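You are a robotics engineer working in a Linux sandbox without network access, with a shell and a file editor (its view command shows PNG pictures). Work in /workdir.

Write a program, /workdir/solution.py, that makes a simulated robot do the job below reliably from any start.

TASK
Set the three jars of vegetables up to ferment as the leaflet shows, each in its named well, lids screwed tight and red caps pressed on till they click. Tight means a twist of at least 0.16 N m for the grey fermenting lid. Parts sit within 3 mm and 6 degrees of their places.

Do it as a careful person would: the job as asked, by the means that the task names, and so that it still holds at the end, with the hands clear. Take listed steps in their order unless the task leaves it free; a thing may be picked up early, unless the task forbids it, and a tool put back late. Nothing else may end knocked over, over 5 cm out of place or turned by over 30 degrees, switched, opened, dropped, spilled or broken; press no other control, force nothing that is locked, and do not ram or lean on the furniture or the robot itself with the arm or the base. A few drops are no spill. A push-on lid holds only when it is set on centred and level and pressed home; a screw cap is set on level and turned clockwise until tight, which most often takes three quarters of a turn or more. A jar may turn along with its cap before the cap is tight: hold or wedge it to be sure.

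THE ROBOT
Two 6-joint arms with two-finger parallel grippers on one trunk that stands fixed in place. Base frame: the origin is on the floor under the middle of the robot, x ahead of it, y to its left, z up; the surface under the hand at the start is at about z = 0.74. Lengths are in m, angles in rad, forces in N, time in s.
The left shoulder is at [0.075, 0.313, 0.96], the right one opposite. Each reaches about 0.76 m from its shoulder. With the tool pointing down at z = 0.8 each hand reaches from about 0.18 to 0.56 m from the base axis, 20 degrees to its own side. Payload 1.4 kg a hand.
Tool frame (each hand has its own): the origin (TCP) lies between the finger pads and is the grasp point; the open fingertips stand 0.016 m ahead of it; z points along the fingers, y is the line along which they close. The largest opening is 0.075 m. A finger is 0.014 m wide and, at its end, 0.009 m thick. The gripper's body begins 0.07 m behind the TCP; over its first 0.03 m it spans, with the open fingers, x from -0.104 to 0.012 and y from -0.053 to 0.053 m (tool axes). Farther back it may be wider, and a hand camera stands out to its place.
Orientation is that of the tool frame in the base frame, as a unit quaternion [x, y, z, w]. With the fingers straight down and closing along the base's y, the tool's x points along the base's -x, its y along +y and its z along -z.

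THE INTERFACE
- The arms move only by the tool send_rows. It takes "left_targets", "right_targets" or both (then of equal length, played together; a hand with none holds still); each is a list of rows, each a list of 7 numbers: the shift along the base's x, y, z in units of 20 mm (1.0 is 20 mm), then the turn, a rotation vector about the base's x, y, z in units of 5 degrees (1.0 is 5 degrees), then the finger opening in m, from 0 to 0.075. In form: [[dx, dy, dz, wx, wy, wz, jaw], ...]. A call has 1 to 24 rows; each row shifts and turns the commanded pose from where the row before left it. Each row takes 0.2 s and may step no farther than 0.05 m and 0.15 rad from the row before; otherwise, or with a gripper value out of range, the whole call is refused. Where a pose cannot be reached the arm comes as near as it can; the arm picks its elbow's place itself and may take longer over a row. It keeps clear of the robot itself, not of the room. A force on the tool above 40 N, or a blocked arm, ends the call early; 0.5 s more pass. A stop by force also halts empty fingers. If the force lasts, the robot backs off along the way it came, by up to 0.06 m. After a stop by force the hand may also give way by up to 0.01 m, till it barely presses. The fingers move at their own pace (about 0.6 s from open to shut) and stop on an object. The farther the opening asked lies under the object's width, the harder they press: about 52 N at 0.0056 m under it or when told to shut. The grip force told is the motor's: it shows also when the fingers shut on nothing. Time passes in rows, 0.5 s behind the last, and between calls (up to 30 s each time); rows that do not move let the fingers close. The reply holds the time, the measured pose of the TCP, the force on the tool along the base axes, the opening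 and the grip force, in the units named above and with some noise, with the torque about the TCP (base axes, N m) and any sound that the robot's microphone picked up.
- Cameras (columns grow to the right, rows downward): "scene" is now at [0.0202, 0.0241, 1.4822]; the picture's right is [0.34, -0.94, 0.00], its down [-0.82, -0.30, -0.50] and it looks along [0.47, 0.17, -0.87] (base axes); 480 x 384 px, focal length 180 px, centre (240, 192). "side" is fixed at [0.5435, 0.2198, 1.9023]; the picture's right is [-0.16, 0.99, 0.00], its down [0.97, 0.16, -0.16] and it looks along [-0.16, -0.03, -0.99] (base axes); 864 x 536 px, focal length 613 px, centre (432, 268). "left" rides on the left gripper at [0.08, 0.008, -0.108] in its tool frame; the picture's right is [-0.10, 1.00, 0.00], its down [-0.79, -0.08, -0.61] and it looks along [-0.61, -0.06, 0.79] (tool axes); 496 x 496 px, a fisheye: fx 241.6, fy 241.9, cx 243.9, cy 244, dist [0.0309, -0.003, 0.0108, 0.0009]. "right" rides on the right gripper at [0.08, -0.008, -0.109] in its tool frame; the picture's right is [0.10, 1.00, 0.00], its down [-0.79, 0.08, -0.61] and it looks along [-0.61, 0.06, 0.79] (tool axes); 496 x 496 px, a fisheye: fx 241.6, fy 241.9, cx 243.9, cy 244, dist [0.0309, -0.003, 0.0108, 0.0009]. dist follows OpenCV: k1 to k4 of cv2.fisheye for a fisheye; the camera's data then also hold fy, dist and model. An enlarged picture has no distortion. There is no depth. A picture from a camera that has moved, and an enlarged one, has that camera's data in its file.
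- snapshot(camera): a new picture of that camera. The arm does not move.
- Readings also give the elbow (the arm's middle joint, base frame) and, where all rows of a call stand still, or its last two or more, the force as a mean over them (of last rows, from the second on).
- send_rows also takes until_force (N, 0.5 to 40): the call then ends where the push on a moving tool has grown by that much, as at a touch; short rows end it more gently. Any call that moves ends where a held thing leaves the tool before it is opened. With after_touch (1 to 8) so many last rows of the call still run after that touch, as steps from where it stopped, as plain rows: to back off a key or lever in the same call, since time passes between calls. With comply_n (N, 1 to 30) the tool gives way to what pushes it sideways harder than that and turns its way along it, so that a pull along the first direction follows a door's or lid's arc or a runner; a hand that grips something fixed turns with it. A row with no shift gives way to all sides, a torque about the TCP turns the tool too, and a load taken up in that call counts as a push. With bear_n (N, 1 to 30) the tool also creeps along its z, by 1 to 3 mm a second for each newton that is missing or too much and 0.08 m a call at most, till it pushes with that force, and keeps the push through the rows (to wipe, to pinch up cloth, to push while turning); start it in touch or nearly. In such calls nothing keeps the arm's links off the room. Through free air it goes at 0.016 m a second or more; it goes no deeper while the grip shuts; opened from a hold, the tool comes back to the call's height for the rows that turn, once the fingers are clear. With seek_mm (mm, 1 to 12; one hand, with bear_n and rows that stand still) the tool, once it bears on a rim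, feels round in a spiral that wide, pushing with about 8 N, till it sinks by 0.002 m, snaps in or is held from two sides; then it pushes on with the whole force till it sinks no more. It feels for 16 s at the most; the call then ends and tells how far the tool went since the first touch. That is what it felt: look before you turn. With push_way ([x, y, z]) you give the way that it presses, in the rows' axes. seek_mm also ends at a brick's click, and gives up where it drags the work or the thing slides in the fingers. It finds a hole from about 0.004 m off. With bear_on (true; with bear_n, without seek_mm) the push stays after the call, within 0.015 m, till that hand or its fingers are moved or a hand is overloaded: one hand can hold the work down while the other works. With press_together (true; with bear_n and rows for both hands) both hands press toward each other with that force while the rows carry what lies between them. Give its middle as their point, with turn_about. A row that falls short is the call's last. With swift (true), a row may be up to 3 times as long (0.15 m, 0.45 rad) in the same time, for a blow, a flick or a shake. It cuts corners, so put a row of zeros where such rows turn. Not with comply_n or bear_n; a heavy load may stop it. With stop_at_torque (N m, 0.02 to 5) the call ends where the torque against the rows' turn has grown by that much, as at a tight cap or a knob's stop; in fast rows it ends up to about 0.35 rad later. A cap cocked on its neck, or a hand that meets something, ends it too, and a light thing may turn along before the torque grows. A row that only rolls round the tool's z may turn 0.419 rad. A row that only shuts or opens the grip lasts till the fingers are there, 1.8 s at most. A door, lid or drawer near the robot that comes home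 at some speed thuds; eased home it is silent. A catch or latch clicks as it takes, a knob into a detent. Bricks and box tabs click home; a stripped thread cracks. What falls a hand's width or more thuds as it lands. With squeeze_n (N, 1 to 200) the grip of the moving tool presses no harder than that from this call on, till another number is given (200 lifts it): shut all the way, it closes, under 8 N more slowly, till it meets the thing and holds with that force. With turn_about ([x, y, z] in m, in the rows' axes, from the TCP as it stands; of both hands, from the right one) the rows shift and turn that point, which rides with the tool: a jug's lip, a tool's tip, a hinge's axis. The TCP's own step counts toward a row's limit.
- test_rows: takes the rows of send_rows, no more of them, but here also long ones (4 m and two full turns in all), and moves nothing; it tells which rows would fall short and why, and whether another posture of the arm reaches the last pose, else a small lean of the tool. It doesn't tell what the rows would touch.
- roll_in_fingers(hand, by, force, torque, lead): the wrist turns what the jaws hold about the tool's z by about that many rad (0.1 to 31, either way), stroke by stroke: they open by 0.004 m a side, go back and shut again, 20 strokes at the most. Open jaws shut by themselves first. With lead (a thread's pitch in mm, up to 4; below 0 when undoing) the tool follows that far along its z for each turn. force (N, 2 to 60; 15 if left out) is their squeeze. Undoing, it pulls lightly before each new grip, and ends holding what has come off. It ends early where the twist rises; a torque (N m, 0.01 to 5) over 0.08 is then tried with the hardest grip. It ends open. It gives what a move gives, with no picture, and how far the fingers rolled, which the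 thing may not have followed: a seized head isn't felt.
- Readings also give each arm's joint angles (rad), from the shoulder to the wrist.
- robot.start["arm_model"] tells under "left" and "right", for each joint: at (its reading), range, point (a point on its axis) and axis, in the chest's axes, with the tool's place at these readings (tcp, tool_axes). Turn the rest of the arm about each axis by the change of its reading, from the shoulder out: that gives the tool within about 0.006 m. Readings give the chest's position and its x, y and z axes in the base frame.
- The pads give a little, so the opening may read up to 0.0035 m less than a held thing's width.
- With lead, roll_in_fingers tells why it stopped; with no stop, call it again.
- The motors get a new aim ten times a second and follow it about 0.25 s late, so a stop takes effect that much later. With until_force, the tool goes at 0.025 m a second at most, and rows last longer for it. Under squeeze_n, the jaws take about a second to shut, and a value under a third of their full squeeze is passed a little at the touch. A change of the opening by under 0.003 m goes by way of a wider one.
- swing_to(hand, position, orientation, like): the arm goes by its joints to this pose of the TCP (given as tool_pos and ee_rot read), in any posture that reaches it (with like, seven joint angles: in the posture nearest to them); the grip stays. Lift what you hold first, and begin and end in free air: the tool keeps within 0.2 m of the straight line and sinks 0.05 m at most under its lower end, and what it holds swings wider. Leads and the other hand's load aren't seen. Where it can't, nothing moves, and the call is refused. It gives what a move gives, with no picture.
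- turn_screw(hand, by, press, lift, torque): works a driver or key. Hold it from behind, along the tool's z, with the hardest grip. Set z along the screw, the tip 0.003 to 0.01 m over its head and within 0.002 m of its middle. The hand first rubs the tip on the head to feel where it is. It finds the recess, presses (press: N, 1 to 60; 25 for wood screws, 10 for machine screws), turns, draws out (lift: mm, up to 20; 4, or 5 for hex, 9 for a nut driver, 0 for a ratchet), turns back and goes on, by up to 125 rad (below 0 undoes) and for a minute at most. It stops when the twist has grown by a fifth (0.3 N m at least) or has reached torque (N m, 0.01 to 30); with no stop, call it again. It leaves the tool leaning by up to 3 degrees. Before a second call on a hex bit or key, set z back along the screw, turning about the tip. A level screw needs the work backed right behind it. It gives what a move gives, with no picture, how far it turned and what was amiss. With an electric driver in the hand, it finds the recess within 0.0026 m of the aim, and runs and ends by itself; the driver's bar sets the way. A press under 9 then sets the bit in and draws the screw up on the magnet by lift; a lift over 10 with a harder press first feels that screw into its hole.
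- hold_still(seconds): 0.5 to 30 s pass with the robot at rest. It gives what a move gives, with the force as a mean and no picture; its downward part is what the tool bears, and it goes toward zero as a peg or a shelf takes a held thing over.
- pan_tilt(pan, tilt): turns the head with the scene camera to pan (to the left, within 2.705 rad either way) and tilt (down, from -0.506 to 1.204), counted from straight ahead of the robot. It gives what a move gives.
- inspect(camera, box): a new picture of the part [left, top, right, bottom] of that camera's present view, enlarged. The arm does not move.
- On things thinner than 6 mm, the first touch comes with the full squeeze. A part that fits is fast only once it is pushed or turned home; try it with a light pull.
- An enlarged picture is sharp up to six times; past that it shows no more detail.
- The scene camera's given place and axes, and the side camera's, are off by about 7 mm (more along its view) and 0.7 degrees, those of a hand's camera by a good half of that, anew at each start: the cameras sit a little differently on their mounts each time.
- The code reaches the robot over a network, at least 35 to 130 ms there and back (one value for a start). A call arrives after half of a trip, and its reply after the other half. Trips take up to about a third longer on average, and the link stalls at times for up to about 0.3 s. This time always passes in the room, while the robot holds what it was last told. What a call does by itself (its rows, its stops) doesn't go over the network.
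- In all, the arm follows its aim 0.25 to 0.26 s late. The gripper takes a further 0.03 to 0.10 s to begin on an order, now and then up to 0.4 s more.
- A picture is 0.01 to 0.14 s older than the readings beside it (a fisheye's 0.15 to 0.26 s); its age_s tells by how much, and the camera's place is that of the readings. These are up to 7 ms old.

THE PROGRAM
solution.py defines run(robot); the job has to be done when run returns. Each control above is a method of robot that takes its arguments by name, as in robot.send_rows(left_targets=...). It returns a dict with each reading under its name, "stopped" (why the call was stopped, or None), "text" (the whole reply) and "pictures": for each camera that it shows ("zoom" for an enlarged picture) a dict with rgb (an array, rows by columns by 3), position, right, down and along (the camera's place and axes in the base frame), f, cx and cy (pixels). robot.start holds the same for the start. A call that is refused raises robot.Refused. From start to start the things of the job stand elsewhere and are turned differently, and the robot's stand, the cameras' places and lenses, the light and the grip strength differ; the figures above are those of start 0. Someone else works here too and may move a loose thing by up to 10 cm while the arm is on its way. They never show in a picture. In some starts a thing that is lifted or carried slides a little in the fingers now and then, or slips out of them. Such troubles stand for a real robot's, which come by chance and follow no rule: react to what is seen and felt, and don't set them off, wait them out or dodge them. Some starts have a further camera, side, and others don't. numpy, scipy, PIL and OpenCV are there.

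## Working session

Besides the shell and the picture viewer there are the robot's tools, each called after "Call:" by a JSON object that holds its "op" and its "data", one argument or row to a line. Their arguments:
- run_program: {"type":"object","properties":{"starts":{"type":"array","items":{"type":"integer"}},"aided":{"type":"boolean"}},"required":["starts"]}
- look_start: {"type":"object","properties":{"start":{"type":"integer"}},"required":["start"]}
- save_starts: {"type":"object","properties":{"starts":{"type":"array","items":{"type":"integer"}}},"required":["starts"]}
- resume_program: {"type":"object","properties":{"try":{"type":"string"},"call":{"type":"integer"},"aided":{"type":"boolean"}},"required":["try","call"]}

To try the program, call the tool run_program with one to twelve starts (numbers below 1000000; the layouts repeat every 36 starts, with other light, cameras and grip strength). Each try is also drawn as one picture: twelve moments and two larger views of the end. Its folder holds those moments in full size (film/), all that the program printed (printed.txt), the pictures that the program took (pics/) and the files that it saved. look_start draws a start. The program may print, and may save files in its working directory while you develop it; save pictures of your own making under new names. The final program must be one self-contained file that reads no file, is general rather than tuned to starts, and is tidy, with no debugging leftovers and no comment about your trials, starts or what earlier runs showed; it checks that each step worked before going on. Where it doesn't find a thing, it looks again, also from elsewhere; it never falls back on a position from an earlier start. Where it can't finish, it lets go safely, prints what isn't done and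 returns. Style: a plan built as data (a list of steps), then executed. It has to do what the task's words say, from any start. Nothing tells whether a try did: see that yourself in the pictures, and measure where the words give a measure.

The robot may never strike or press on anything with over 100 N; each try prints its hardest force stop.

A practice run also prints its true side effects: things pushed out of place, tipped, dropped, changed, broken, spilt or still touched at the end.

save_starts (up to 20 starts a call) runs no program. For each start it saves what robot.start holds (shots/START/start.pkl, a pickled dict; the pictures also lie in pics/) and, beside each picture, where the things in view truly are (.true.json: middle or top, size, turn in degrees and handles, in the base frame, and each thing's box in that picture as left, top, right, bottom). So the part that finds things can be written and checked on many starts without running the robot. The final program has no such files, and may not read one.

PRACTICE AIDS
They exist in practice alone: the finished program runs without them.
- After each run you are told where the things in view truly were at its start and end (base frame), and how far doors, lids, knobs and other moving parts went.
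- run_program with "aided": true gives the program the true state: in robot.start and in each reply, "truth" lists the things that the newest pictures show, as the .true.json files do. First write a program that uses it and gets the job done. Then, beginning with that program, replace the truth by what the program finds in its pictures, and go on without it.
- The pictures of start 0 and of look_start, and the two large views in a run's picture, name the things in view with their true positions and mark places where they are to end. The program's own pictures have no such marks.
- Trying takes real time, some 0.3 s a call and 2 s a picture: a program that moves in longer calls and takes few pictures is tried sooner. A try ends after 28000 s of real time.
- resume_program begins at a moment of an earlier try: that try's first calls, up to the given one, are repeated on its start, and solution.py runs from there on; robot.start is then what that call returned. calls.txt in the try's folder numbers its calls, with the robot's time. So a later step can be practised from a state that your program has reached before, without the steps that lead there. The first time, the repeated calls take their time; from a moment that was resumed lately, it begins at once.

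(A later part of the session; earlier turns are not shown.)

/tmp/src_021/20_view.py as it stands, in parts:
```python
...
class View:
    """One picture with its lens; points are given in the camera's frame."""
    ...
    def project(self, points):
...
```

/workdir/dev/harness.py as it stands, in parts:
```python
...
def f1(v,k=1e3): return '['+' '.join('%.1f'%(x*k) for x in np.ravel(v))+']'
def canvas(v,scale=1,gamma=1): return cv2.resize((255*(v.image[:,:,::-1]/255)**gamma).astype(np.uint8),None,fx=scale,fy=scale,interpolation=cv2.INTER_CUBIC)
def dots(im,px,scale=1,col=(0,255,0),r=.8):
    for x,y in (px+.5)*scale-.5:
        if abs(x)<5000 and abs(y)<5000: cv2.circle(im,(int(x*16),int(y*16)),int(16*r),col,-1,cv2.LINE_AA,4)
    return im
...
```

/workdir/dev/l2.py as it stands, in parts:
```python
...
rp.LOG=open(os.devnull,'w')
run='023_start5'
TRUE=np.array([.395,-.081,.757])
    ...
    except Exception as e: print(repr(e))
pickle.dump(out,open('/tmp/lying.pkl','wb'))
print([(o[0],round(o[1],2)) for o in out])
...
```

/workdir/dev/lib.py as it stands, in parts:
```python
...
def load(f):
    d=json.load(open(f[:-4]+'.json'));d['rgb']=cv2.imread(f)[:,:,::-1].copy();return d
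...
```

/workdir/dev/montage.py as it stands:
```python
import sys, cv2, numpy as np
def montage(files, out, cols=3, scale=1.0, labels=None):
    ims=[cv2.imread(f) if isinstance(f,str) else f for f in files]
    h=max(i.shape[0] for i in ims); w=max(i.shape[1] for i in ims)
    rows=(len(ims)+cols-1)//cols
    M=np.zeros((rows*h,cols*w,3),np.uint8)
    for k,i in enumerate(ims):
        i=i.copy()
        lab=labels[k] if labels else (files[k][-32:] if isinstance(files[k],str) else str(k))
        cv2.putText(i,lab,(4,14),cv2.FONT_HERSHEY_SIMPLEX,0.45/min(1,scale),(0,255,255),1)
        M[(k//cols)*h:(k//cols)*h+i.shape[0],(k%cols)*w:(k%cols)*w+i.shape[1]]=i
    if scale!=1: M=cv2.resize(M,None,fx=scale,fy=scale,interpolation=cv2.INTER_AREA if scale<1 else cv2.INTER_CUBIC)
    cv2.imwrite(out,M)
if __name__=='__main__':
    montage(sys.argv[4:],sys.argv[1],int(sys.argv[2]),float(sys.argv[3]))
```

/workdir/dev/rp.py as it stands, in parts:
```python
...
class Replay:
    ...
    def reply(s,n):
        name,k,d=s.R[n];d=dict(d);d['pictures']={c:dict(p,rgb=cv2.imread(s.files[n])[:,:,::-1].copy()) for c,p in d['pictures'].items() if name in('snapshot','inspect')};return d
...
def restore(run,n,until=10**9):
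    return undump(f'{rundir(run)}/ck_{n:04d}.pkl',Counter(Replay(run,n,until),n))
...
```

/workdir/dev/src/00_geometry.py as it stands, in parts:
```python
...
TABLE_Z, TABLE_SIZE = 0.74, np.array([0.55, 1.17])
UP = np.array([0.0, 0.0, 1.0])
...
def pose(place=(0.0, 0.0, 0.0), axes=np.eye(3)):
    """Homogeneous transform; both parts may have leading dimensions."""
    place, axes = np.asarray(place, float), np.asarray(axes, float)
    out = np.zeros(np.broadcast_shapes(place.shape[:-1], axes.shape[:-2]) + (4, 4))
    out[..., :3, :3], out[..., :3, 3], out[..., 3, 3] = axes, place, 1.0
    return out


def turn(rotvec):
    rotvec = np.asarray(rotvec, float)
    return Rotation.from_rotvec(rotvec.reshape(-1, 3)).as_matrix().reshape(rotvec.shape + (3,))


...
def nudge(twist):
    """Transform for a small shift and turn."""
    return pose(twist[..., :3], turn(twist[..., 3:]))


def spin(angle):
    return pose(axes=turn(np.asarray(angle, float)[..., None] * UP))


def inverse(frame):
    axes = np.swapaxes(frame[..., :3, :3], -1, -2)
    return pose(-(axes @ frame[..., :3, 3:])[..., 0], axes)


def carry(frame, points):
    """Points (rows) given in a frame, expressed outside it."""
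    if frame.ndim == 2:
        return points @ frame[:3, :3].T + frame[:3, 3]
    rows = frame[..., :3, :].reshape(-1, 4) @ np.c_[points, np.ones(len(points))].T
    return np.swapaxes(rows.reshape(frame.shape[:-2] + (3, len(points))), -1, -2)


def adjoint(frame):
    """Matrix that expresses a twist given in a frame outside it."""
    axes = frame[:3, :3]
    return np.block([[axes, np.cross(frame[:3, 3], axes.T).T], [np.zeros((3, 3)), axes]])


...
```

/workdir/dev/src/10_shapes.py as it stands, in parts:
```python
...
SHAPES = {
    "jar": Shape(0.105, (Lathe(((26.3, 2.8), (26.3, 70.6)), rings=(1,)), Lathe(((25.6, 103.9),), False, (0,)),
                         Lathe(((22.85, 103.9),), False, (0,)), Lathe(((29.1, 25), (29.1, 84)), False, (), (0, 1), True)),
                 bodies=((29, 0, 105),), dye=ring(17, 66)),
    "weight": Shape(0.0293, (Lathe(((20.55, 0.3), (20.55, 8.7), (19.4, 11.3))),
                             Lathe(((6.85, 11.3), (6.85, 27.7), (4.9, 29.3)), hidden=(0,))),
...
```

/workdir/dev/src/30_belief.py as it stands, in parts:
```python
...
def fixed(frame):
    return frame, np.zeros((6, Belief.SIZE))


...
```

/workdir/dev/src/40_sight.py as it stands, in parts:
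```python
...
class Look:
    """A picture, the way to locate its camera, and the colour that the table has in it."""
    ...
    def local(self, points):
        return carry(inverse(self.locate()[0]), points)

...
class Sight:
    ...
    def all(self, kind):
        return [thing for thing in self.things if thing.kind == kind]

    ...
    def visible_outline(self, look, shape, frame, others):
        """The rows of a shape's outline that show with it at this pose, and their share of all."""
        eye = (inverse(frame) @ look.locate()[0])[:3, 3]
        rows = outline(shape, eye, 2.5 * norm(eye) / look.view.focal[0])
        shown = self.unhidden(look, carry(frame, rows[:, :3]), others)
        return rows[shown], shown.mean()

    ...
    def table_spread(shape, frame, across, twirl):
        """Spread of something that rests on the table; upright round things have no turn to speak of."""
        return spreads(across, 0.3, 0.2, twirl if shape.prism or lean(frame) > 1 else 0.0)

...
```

View /tmp/m.png

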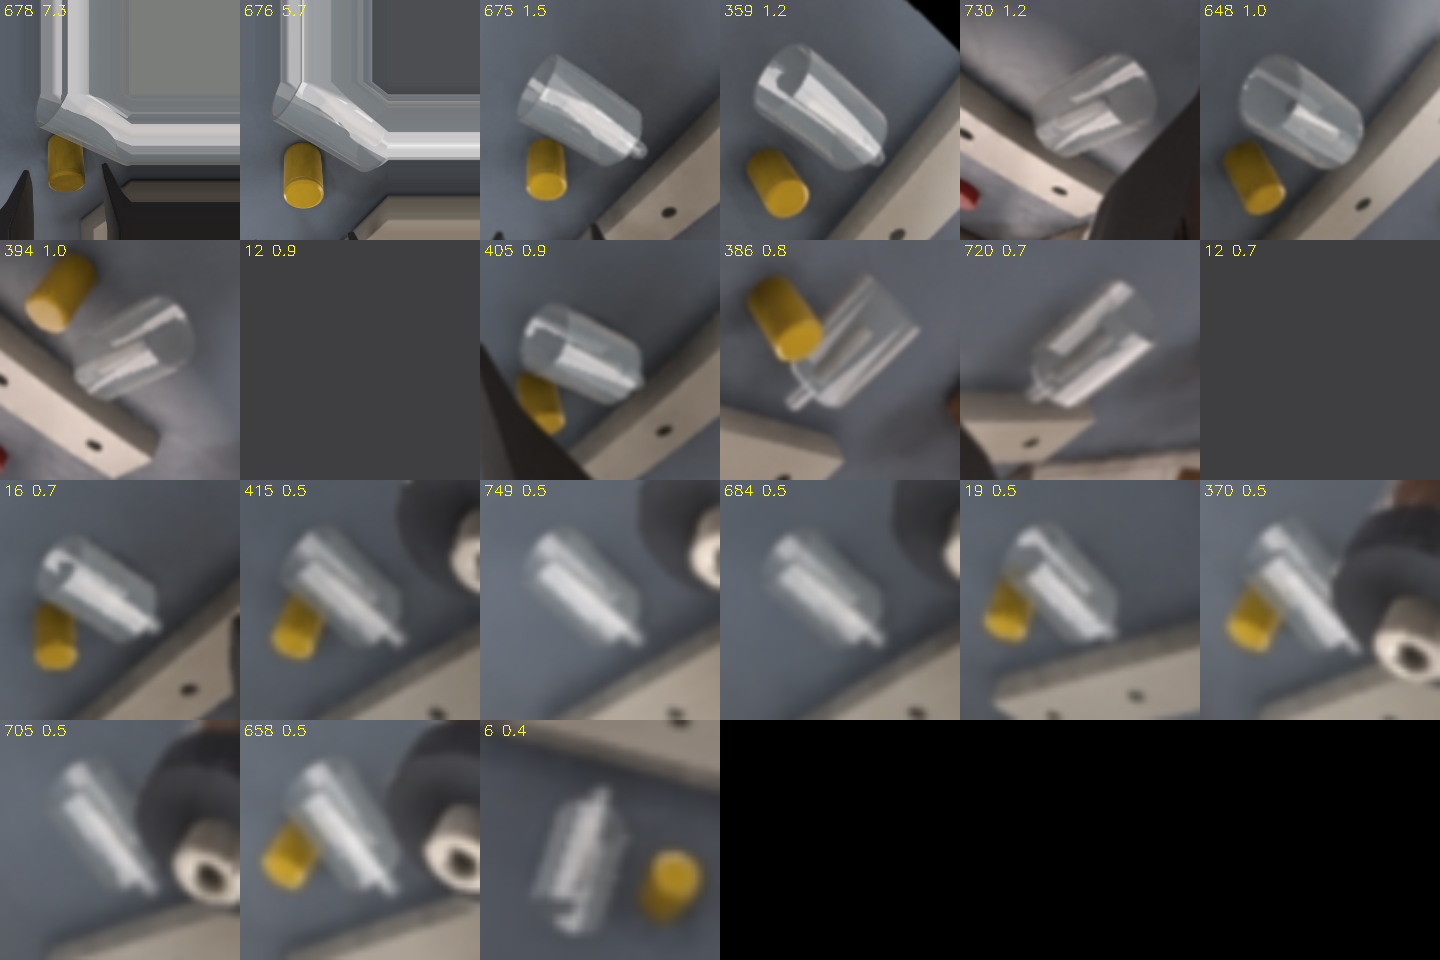

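```bash
cd /workdir/dev; sed -n 60,192p src/10_shapes.py; sed -n 95,171p src/30_belief.py
```

```text
def lathe_outline(lathe, eye, step):
    """Points and tangents of a lathe's outline as seen from eye."""
    profile = np.array(lathe.profile, float) * MM
    facing, away = np.arctan2(eye[1], eye[0]), max(np.hypot(eye[0], eye[1]), 1e-6)
    rises = np.diff(profile, axis=0)
    grazing = np.arccos(np.clip((profile[:-1, 0] + rises[:, 0] * (eye[2] - profile[:-1, 1]) / rises[:, 1]) / away, -1, 1))
    seen = [np.pi * (eye[2] < profile[0, 1]), *grazing, np.pi * (eye[2] > profile[-1, 1])]
    for corner, (radius, height) in enumerate(profile):
        low, high = sorted(seen[corner:corner + 2])
        low *= corner not in lathe.rings
        count = int((high - low) * radius / min(step, radius / 4) + 0.5) * (corner not in lathe.hidden)
        arc = low + (high - low) * (np.arange(count) + 0.5) / max(count, 1)
        arc = facing + np.r_[arc, -arc]
        yield np.c_[radius * np.cos(arc), radius * np.sin(arc), height + 0 * arc, -np.sin(arc), np.cos(arc), 0 * arc]
    for start, rise, angle in zip(profile, rises, grazing):
        count = int(norm(rise) / step) * (0 < angle < np.pi)
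        line = start + rise * (np.arange(count)[:, None] + 0.5) / max(count, 1)
        for way in (facing - angle, facing + angle):
            plane = np.array([[np.cos(way), np.sin(way), 0], [0, 0, 1]])
            yield np.c_[line @ plane, np.tile(unit(rise) @ plane, (count, 1))]


def line_outline(start, end, step):
    count = max(int(norm(end - start) / step), 1)
    points = start + (end - start) * (np.arange(count)[:, None] + 0.5) / count
    return np.c_[points, np.tile(unit(end - start), (count, 1))]


def prism_faces(prism):
    """Outward normals and offsets of a prism's faces: the long ones, then the two ends."""
    section = np.insert(np.array(prism[1], float) * MM, 1, 0, axis=1)
    normals = unit(np.cross([0, 1, 0], np.roll(section, -1, 0) - section))
    offsets = np.r_[(normals * section).sum(1), [prism[0] * MM / 2] * 2]
    return section, np.r_[normals, [[0, -1, 0], [0, 1, 0]]], offsets


def prism_outline(prism, eye, step):
    section, normals, offsets = prism_faces(prism)
    shows = normals @ eye > offsets
    ends = normals[-2:] * offsets[-1]
    for face, (corner, following) in enumerate(zip(section, np.roll(section, -1, 0))):
        if shows[face] or shows[(face - 1) % len(section)]:
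            yield line_outline(corner + ends[0], corner + ends[1], step)
        for end, end_shows in zip(ends, shows[-2:]):
            if shows[face] or end_shows:
                yield line_outline(corner + end, following + end, step)


def behind_cylinder(points, eye, radius, bottom, top):
    ray = eye - points
    a = (ray[:, :2] ** 2).sum(1) + 1e-12
    b = (points[:, :2] * ray[:, :2]).sum(1)
    square = b * b - a * ((points[:, :2] ** 2).sum(1) - radius ** 2)
    root = np.sqrt(np.maximum(square, 0))
    cuts = (np.array([[bottom], [top]]) - points[:, 2]) / (ray[:, 2] + 1e-12)
    enter = np.maximum(np.maximum((-b - root) / a, cuts.min(0)), 0)
    return (square > 0) & (enter < np.minimum(np.minimum((root - b) / a, cuts.max(0)), 1))


def behind_prism(points, eye, prism):
    _, normals, offsets = prism_faces(prism)
    rate = (eye - points) @ normals.T + 1e-12
    cuts = (offsets - points @ normals.T) / rate
    return np.where(rate < 0, cuts, 0).max(1).clip(0) < np.where(rate > 0, cuts, 1).min(1).clip(None, 1)


def outline(shape, eye, step):
    """Rows of point and tangent on all edges that a shape shows to eye, in its own frame."""
    if shape.prism:
        return np.concatenate(list(prism_outline(shape.prism, eye, 3 * step)))
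    parts = []
    for lathe in (lathe for lathe in shape.lathes if step < 1.8 * MM or not lathe.faint):
        rows = np.concatenate(list(lathe_outline(lathe, eye, step)))
        for other in shape.lathes:
            if other.solid and other is not lathe:
                (radius, bottom), top = other.profile[0], other.profile[-1][1]
                rows = rows[~behind_cylinder(rows[:, :3], eye, (radius - 0.3) * MM, (bottom + 0.3) * MM, (top - 0.3) * MM)]
        parts.append(rows)
    return np.concatenate(parts)


def hidden_by(shape, points, eye):
    """Which points a shape hides from eye, all in its frame."""
    points = points + 1.5 * MM * unit(eye - points)
    if shape.prism:
        return behind_prism(points, eye, shape.prism)
    hidden = np.zeros(len(points), bool)
    for lathe in shape.lathes:
        if lathe.solid:
            (radius, bottom), top = lathe.profile[0], lathe.profile[-1][1]
            hidden |= behind_cylinder(points, eye, (radius + 0.7) * MM, bottom * MM, (top + 0.7) * MM)
    return hidden


def hull_of(shape):
    """Corners of a hull round a shape."""
    if shape.prism:
        return np.array([(x, y, z) for x, z in shape.prism[1] for y in (-shape.prism[0] / 2, shape.prism[0] / 2)]) * MM
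    return np.array([point for radius, *heights in shape.bodies for z in heights for point in ring(radius, z)]).reshape(-1, 3) * MM


def shape_distance(shape, points):
    """Signed distance from points in a shape's frame to it."""
    if shape.prism:
        _, normals, offsets = prism_faces(shape.prism)
        over = points @ normals.T - offsets
        return np.where(over.max(-1) > 0, norm(over.clip(0), axis=-1), over.max(-1))
    radial, height = np.hypot(points[..., 0], points[..., 1]), points[..., 2]
    nearest = np.full(radial.shape, np.inf)
    for radius, bottom, top in np.array(shape.bodies).reshape(-1, 3) * MM:
        out, over = radial - radius, np.maximum(bottom - height, height - top)
        nearest = np.minimum(nearest, np.hypot(out.clip(0), over.clip(0)) + np.maximum(out, over).clip(None, 0))
    return nearest


# The gripper in its tool frame, in mm; a finger's y counts from its inner face.
FINGER_EDGES = (((6, 0, 16), (-6, 0, 16), (-30, 0.8, -10.4)), ((6, 3, 16), (6, 7.65, -10.6), (6, 12.8, -23)))
FINGER_HULL = ((7, -1, 17), (-7, -1, 17), (7, 4.5, 17), (-32, -1, -10), (-106, -1, -48), (8, -1, -60),
               (7, 11, -10), (8, 33, -42), (8, 33, -60))
PALM_HULL = tuple(itertools.product((-105, 14), (-62, 62), (-50, -125)))


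def on_finger(corners, opening, way):
    return (np.array(corners) * MM + [0, opening / 2, 0]) * [1, way, 1]


def finger_outline(opening):
    lines = [on_finger(edge, opening, way) for edge in FINGER_EDGES for way in (-1, 1)]
    return np.concatenate([line_outline(start, end, 0.7 * MM)[1:-1] for line in lines for start, end in zip(line, line[1:])])


        return isinstance(self.parent, ArmModel)

    def is_loose(self):
        return self.known and self.parent is None and not self.shape.prism


class ArmModel:
    """Where a hand and its camera truly are, given the motors' readings."""

    WANDER = spreads(1.2, 1.2, 0.25, 0.25)
    USUAL_LEVERS = np.array([0.0, 0.42, 0.26, 0.03, 0.0, 0.0])

    def __init__(self, belief, side, start):
        self.belief, self.side = belief, side
        self.offsets = belief.add(np.full(6, 0.045))
        self.flex = belief.add([0.0, 0.04, 0.06, 0.06, 0.06, 0.0])
        self.foot = belief.add(spreads(8, 8, 0.6))
        self.wander = belief.add(self.WANDER)
        self.mount = belief.add(spreads(4, 9, 0.4, 0.4))
        self.camera_in_tool = inverse(self.read_tool(start)) @ View(start["pictures"][side]).told
        self.joints = solve_joints(side, self.read_tool(start))
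        self.opening = start[side + "_grip_width"]

    def read_tool(self, reply):
        axes = Rotation.from_quat(reply[self.side + "_ee_rot"]).as_matrix()
        return pose(reply[self.side + "_tool_pos"], axes)

    def follow(self, told_tool):
        """Takes a new reading; what the model leaves out changes with the way gone."""
        joints = solve_joints(self.side, told_tool)
        keep = np.exp(-norm(joints - self.joints))
        self.belief.loosen(self.wander, self.WANDER * np.sqrt(1 - keep ** 2), keep)
        self.joints = joints

    def levers(self, joints):
        """The lever of the hand's weight about each joint, less the usual one."""
        points, axes, tool = chain(self.side, joints)
        mass = (tool @ [-0.04, 0, -0.1, 1])[..., None, :3]
        return (axes * np.cross(UP, mass - points)).sum(-1) - self.USUAL_LEVERS

    def bent(self, joints):
        return self.belief.mean[self.offsets] + self.belief.mean[self.flex] * self.levers(joints)

    def foot_error(self):
        foot = pose(ARM_FOOT[self.side])
        return shifted(self.belief.join(fixed(foot), self.foot), inverse(foot))

    def links_at(self, joints):
        """True joint points and tool pose for these readings."""
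        foot = self.foot_error()[0]
        points, _, tool = chain(self.side, joints + self.bent(joints))
        return carry(foot, points), foot @ tool @ nudge(self.belief.mean[self.wander])

    def joints_for(self, tool):
        """Readings at which the tool truly has this pose."""
        plain = inverse(self.foot_error()[0]) @ tool @ inverse(nudge(self.belief.mean[self.wander]))
        true = solve_joints(self.side, plain)
        joints = true - self.bent(true - self.bent(true - self.belief.mean[self.offsets]))
        joints[..., 2] = np.where(true[..., 2] < FOREARM_BEND + 0.1, 0.0, joints[..., 2])
        return joints

    def locate(self, joints=None):
        joints = self.joints if joints is None else joints
        foot, slopes = self.foot_error()
        points, axes, tool = chain(self.side, joints + self.bent(joints))
        slopes[:, self.offsets] = adjoint(foot) @ np.c_[np.cross(points, axes), axes].T
        slopes[:, self.flex] = slopes[:, self.offsets] * self.levers(joints)
        return self.belief.join((foot @ tool, slopes), self.wander)

    def locate_camera(self):
        return self.belief.join(shifted(self.locate(), self.camera_in_tool), self.mount)

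    @property
    def frame(self):
        return self.locate()[0]
```

```bash
cd /workdir/dev; cat > l3.py <<'E'
import sys;sys.path.insert(0,'/workdir/dev')
from rp import *
import rp
rp.LOG=open(os.devnull,'w')
run='023_start5';TRUE=np.array([.395,-.081,.757])
out=pickle.load(open('/tmp/lying.pkl','rb'));R=Replay(run);W,plan=restore(run,357);S=W.sight
class T: pass
ims=[]
if len(sys.argv)>1: SHAPES['airlock'].lathes[-1].faint=False
for n,res,cam,placed,opn,tone,table in sorted(out,key=lambda o:-o[1]):
    if n==12 or res<.5: continue
    v=View(list(R.reply(n)['pictures'].values())[0]);v.open=opn;look=Look(v,lambda:fixed(cam),tone)
    P=[]
    for k,F in placed: t=T();t.kind=k;t.shape=SHAPES[k];P.append((t,F))
    th=S.all('airlock')[0];sh=th.shape;th.known=False
    lying = pose([-0.043, 0, .017], turn([0, np.pi / 2, 0]));line=''
    for name,a0 in(('true',np.pi-.14),('flip',-.14)):
        best=[]
        for da in(-.15,0,.15):
          for dx in(-.006,0,.006):
            F=pose([.395-.009+dx,-.081+.001,TABLE_Z])@spin(a0+da)@lying
            about = adjoint(pose(axes=F[:3, :3].T)) * S.table_spread(sh, F, 4, 3)
            fit=S.fit(look,th,F,about@about.T,P);best.append((fit.share,F@nudge(fit.twist)))
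        sc,F=max(best,key=lambda b:b[0]);line+=f' {name} {sc:.2f} med {np.median([b[0] for b in best]):.2f} {f1(carry(F,.034*UP)-TRUE)} ax {np.degrees(np.arctan2(F[1,2],F[0,2])):.0f}'
        c=v.project(carry(inverse(cam),TRUE));h=int(55*res);k=120/h
        im=cv2.resize(cv2.getRectSubPix(canvas(v),(2*h,2*h),tuple(map(float,c))),(240,240))
        r=S.visible_outline(look,sh,F,P)[0];dots(im,v.project(look.local(carry(F,r[:,:3])))-c+h-.5,k,r=.5);ims.append(im)
    print(n,'%.1f'%res,line)
ims=ims[:18]
cv2.imwrite('/tmp/m.png',np.vstack([np.hstack(ims[i:i+6]) for i in range(0,len(ims),6)]))
E
python l3.py 2>&1 | tail -20;python l3.py 1 2>&1 | tail -20
```

```text
678 7.3  true 0.80 med 0.79 [-1.8 -1.8 0.1] ax 171 flip 0.60 med 0.60 [-20.0 1.1 -0.1] ax -10
676 5.7  true 0.83 med 0.83 [-1.6 -2.3 -0.5] ax 171 flip 0.73 med 0.73 [-20.2 0.8 -0.6] ax -9
675 1.5  true 0.73 med 0.73 [-1.7 -2.1 -0.1] ax 171 flip 0.62 med 0.62 [-20.1 1.0 -0.0] ax -10
359 1.2  true 0.65 med 0.63 [-1.5 -1.4 -0.1] ax 171 flip 0.64 med 0.64 [-19.6 1.4 -0.2] ax -9
730 1.2  true 0.52 med 0.49 [-4.4 -2.4 -0.2] ax 172 flip 0.46 med 0.43 [-22.7 0.0 -0.1] ax -8
648 1.0  true 0.70 med 0.68 [-1.9 -2.1 -0.1] ax 170 flip 0.67 med 0.65 [-19.6 0.9 -0.2] ax -10
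394 1.0  true 0.59 med 0.56 [-1.8 -1.8 0.0] ax 171 flip 0.60 med 0.58 [-20.1 1.0 0.1] ax -10
405 0.9  true 0.64 med 0.62 [-1.7 -1.8 -0.0] ax 170 flip 0.63 med 0.61 [-19.6 1.1 -0.1] ax -9
386 0.8  true 0.62 med 0.55 [-2.1 -2.1 -0.1] ax 171 flip 0.57 med 0.53 [-20.5 0.7 -0.1] ax -10
720 0.7  true 0.58 med 0.56 [-2.7 -3.0 -0.1] ax 169 flip 0.51 med 0.45 [-21.5 -0.5 -0.1] ax -9
16 0.7  true 0.68 med 0.64 [-4.4 -1.1 -0.1] ax 171 flip 0.68 med 0.65 [-22.6 2.9 -0.0] ax -13
415 0.5  true 0.57 med 0.55 [-1.6 -2.4 -0.0] ax 168 flip 0.57 med 0.53 [-20.1 1.4 -0.0] ax -10
749 0.5  true 0.53 med 0.50 [-2.1 -2.8 -0.0] ax 167 flip 0.54 med 0.44 [-20.0 1.9 -0.0] ax -14
684 0.5  true 0.52 med 0.51 [-1.2 -2.3 -0.0] ax 171 flip 0.53 med 0.49 [-19.2 1.4 -0.0] ax -14
678 7.3  true 0.80 med 0.79 [-1.8 -1.8 0.1] ax 171 flip 0.60 med 0.60 [-20.0 1.1 -0.1] ax -10
676 5.7  true 0.83 med 0.83 [-1.6 -2.3 -0.5] ax 171 flip 0.73 med 0.73 [-20.2 0.8 -0.6] ax -9
675 1.5  true 0.73 med 0.73 [-1.7 -2.1 -0.1] ax 171 flip 0.62 med 0.62 [-20.1 1.0 -0.0] ax -10
359 1.2  true 0.65 med 0.63 [-1.5 -1.4 -0.1] ax 171 flip 0.64 med 0.64 [-19.6 1.4 -0.2] ax -9
730 1.2  true 0.52 med 0.49 [-4.4 -2.4 -0.2] ax 172 flip 0.46 med 0.43 [-22.7 0.0 -0.1] ax -8
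648 1.0  true 0.70 med 0.68 [-1.9 -2.1 -0.1] ax 170 flip 0.67 med 0.65 [-19.6 0.9 -0.2] ax -10
394 1.0  true 0.59 med 0.56 [-1.8 -1.8 0.0] ax 171 flip 0.60 med 0.58 [-20.1 1.0 0.1] ax -10
405 0.9  true 0.64 med 0.62 [-1.7 -1.8 -0.0] ax 170 flip 0.63 med 0.61 [-19.6 1.1 -0.1] ax -9
386 0.8  true 0.62 med 0.55 [-2.1 -2.1 -0.1] ax 171 flip 0.57 med 0.53 [-20.5 0.7 -0.1] ax -10
720 0.7  true 0.58 med 0.56 [-2.7 -3.0 -0.1] ax 169 flip 0.51 med 0.45 [-21.5 -0.5 -0.1] ax -9
16 0.7  true 0.68 med 0.64 [-4.4 -1.1 -0.1] ax 171 flip 0.68 med 0.65 [-22.6 2.9 -0.0] ax -13
415 0.5  true 0.57 med 0.55 [-1.6 -2.4 -0.0] ax 168 flip 0.57 med 0.53 [-20.1 1.4 -0.0] ax -10
749 0.5  true 0.53 med 0.50 [-2.1 -2.8 -0.0] ax 167 flip 0.54 med 0.44 [-20.0 1.9 -0.0] ax -14
684 0.5  true 0.52 med 0.51 [-1.2 -2.3 -0.0] ax 171 flip 0.53 med 0.49 [-19.2 1.4 -0.0] ax -14
```

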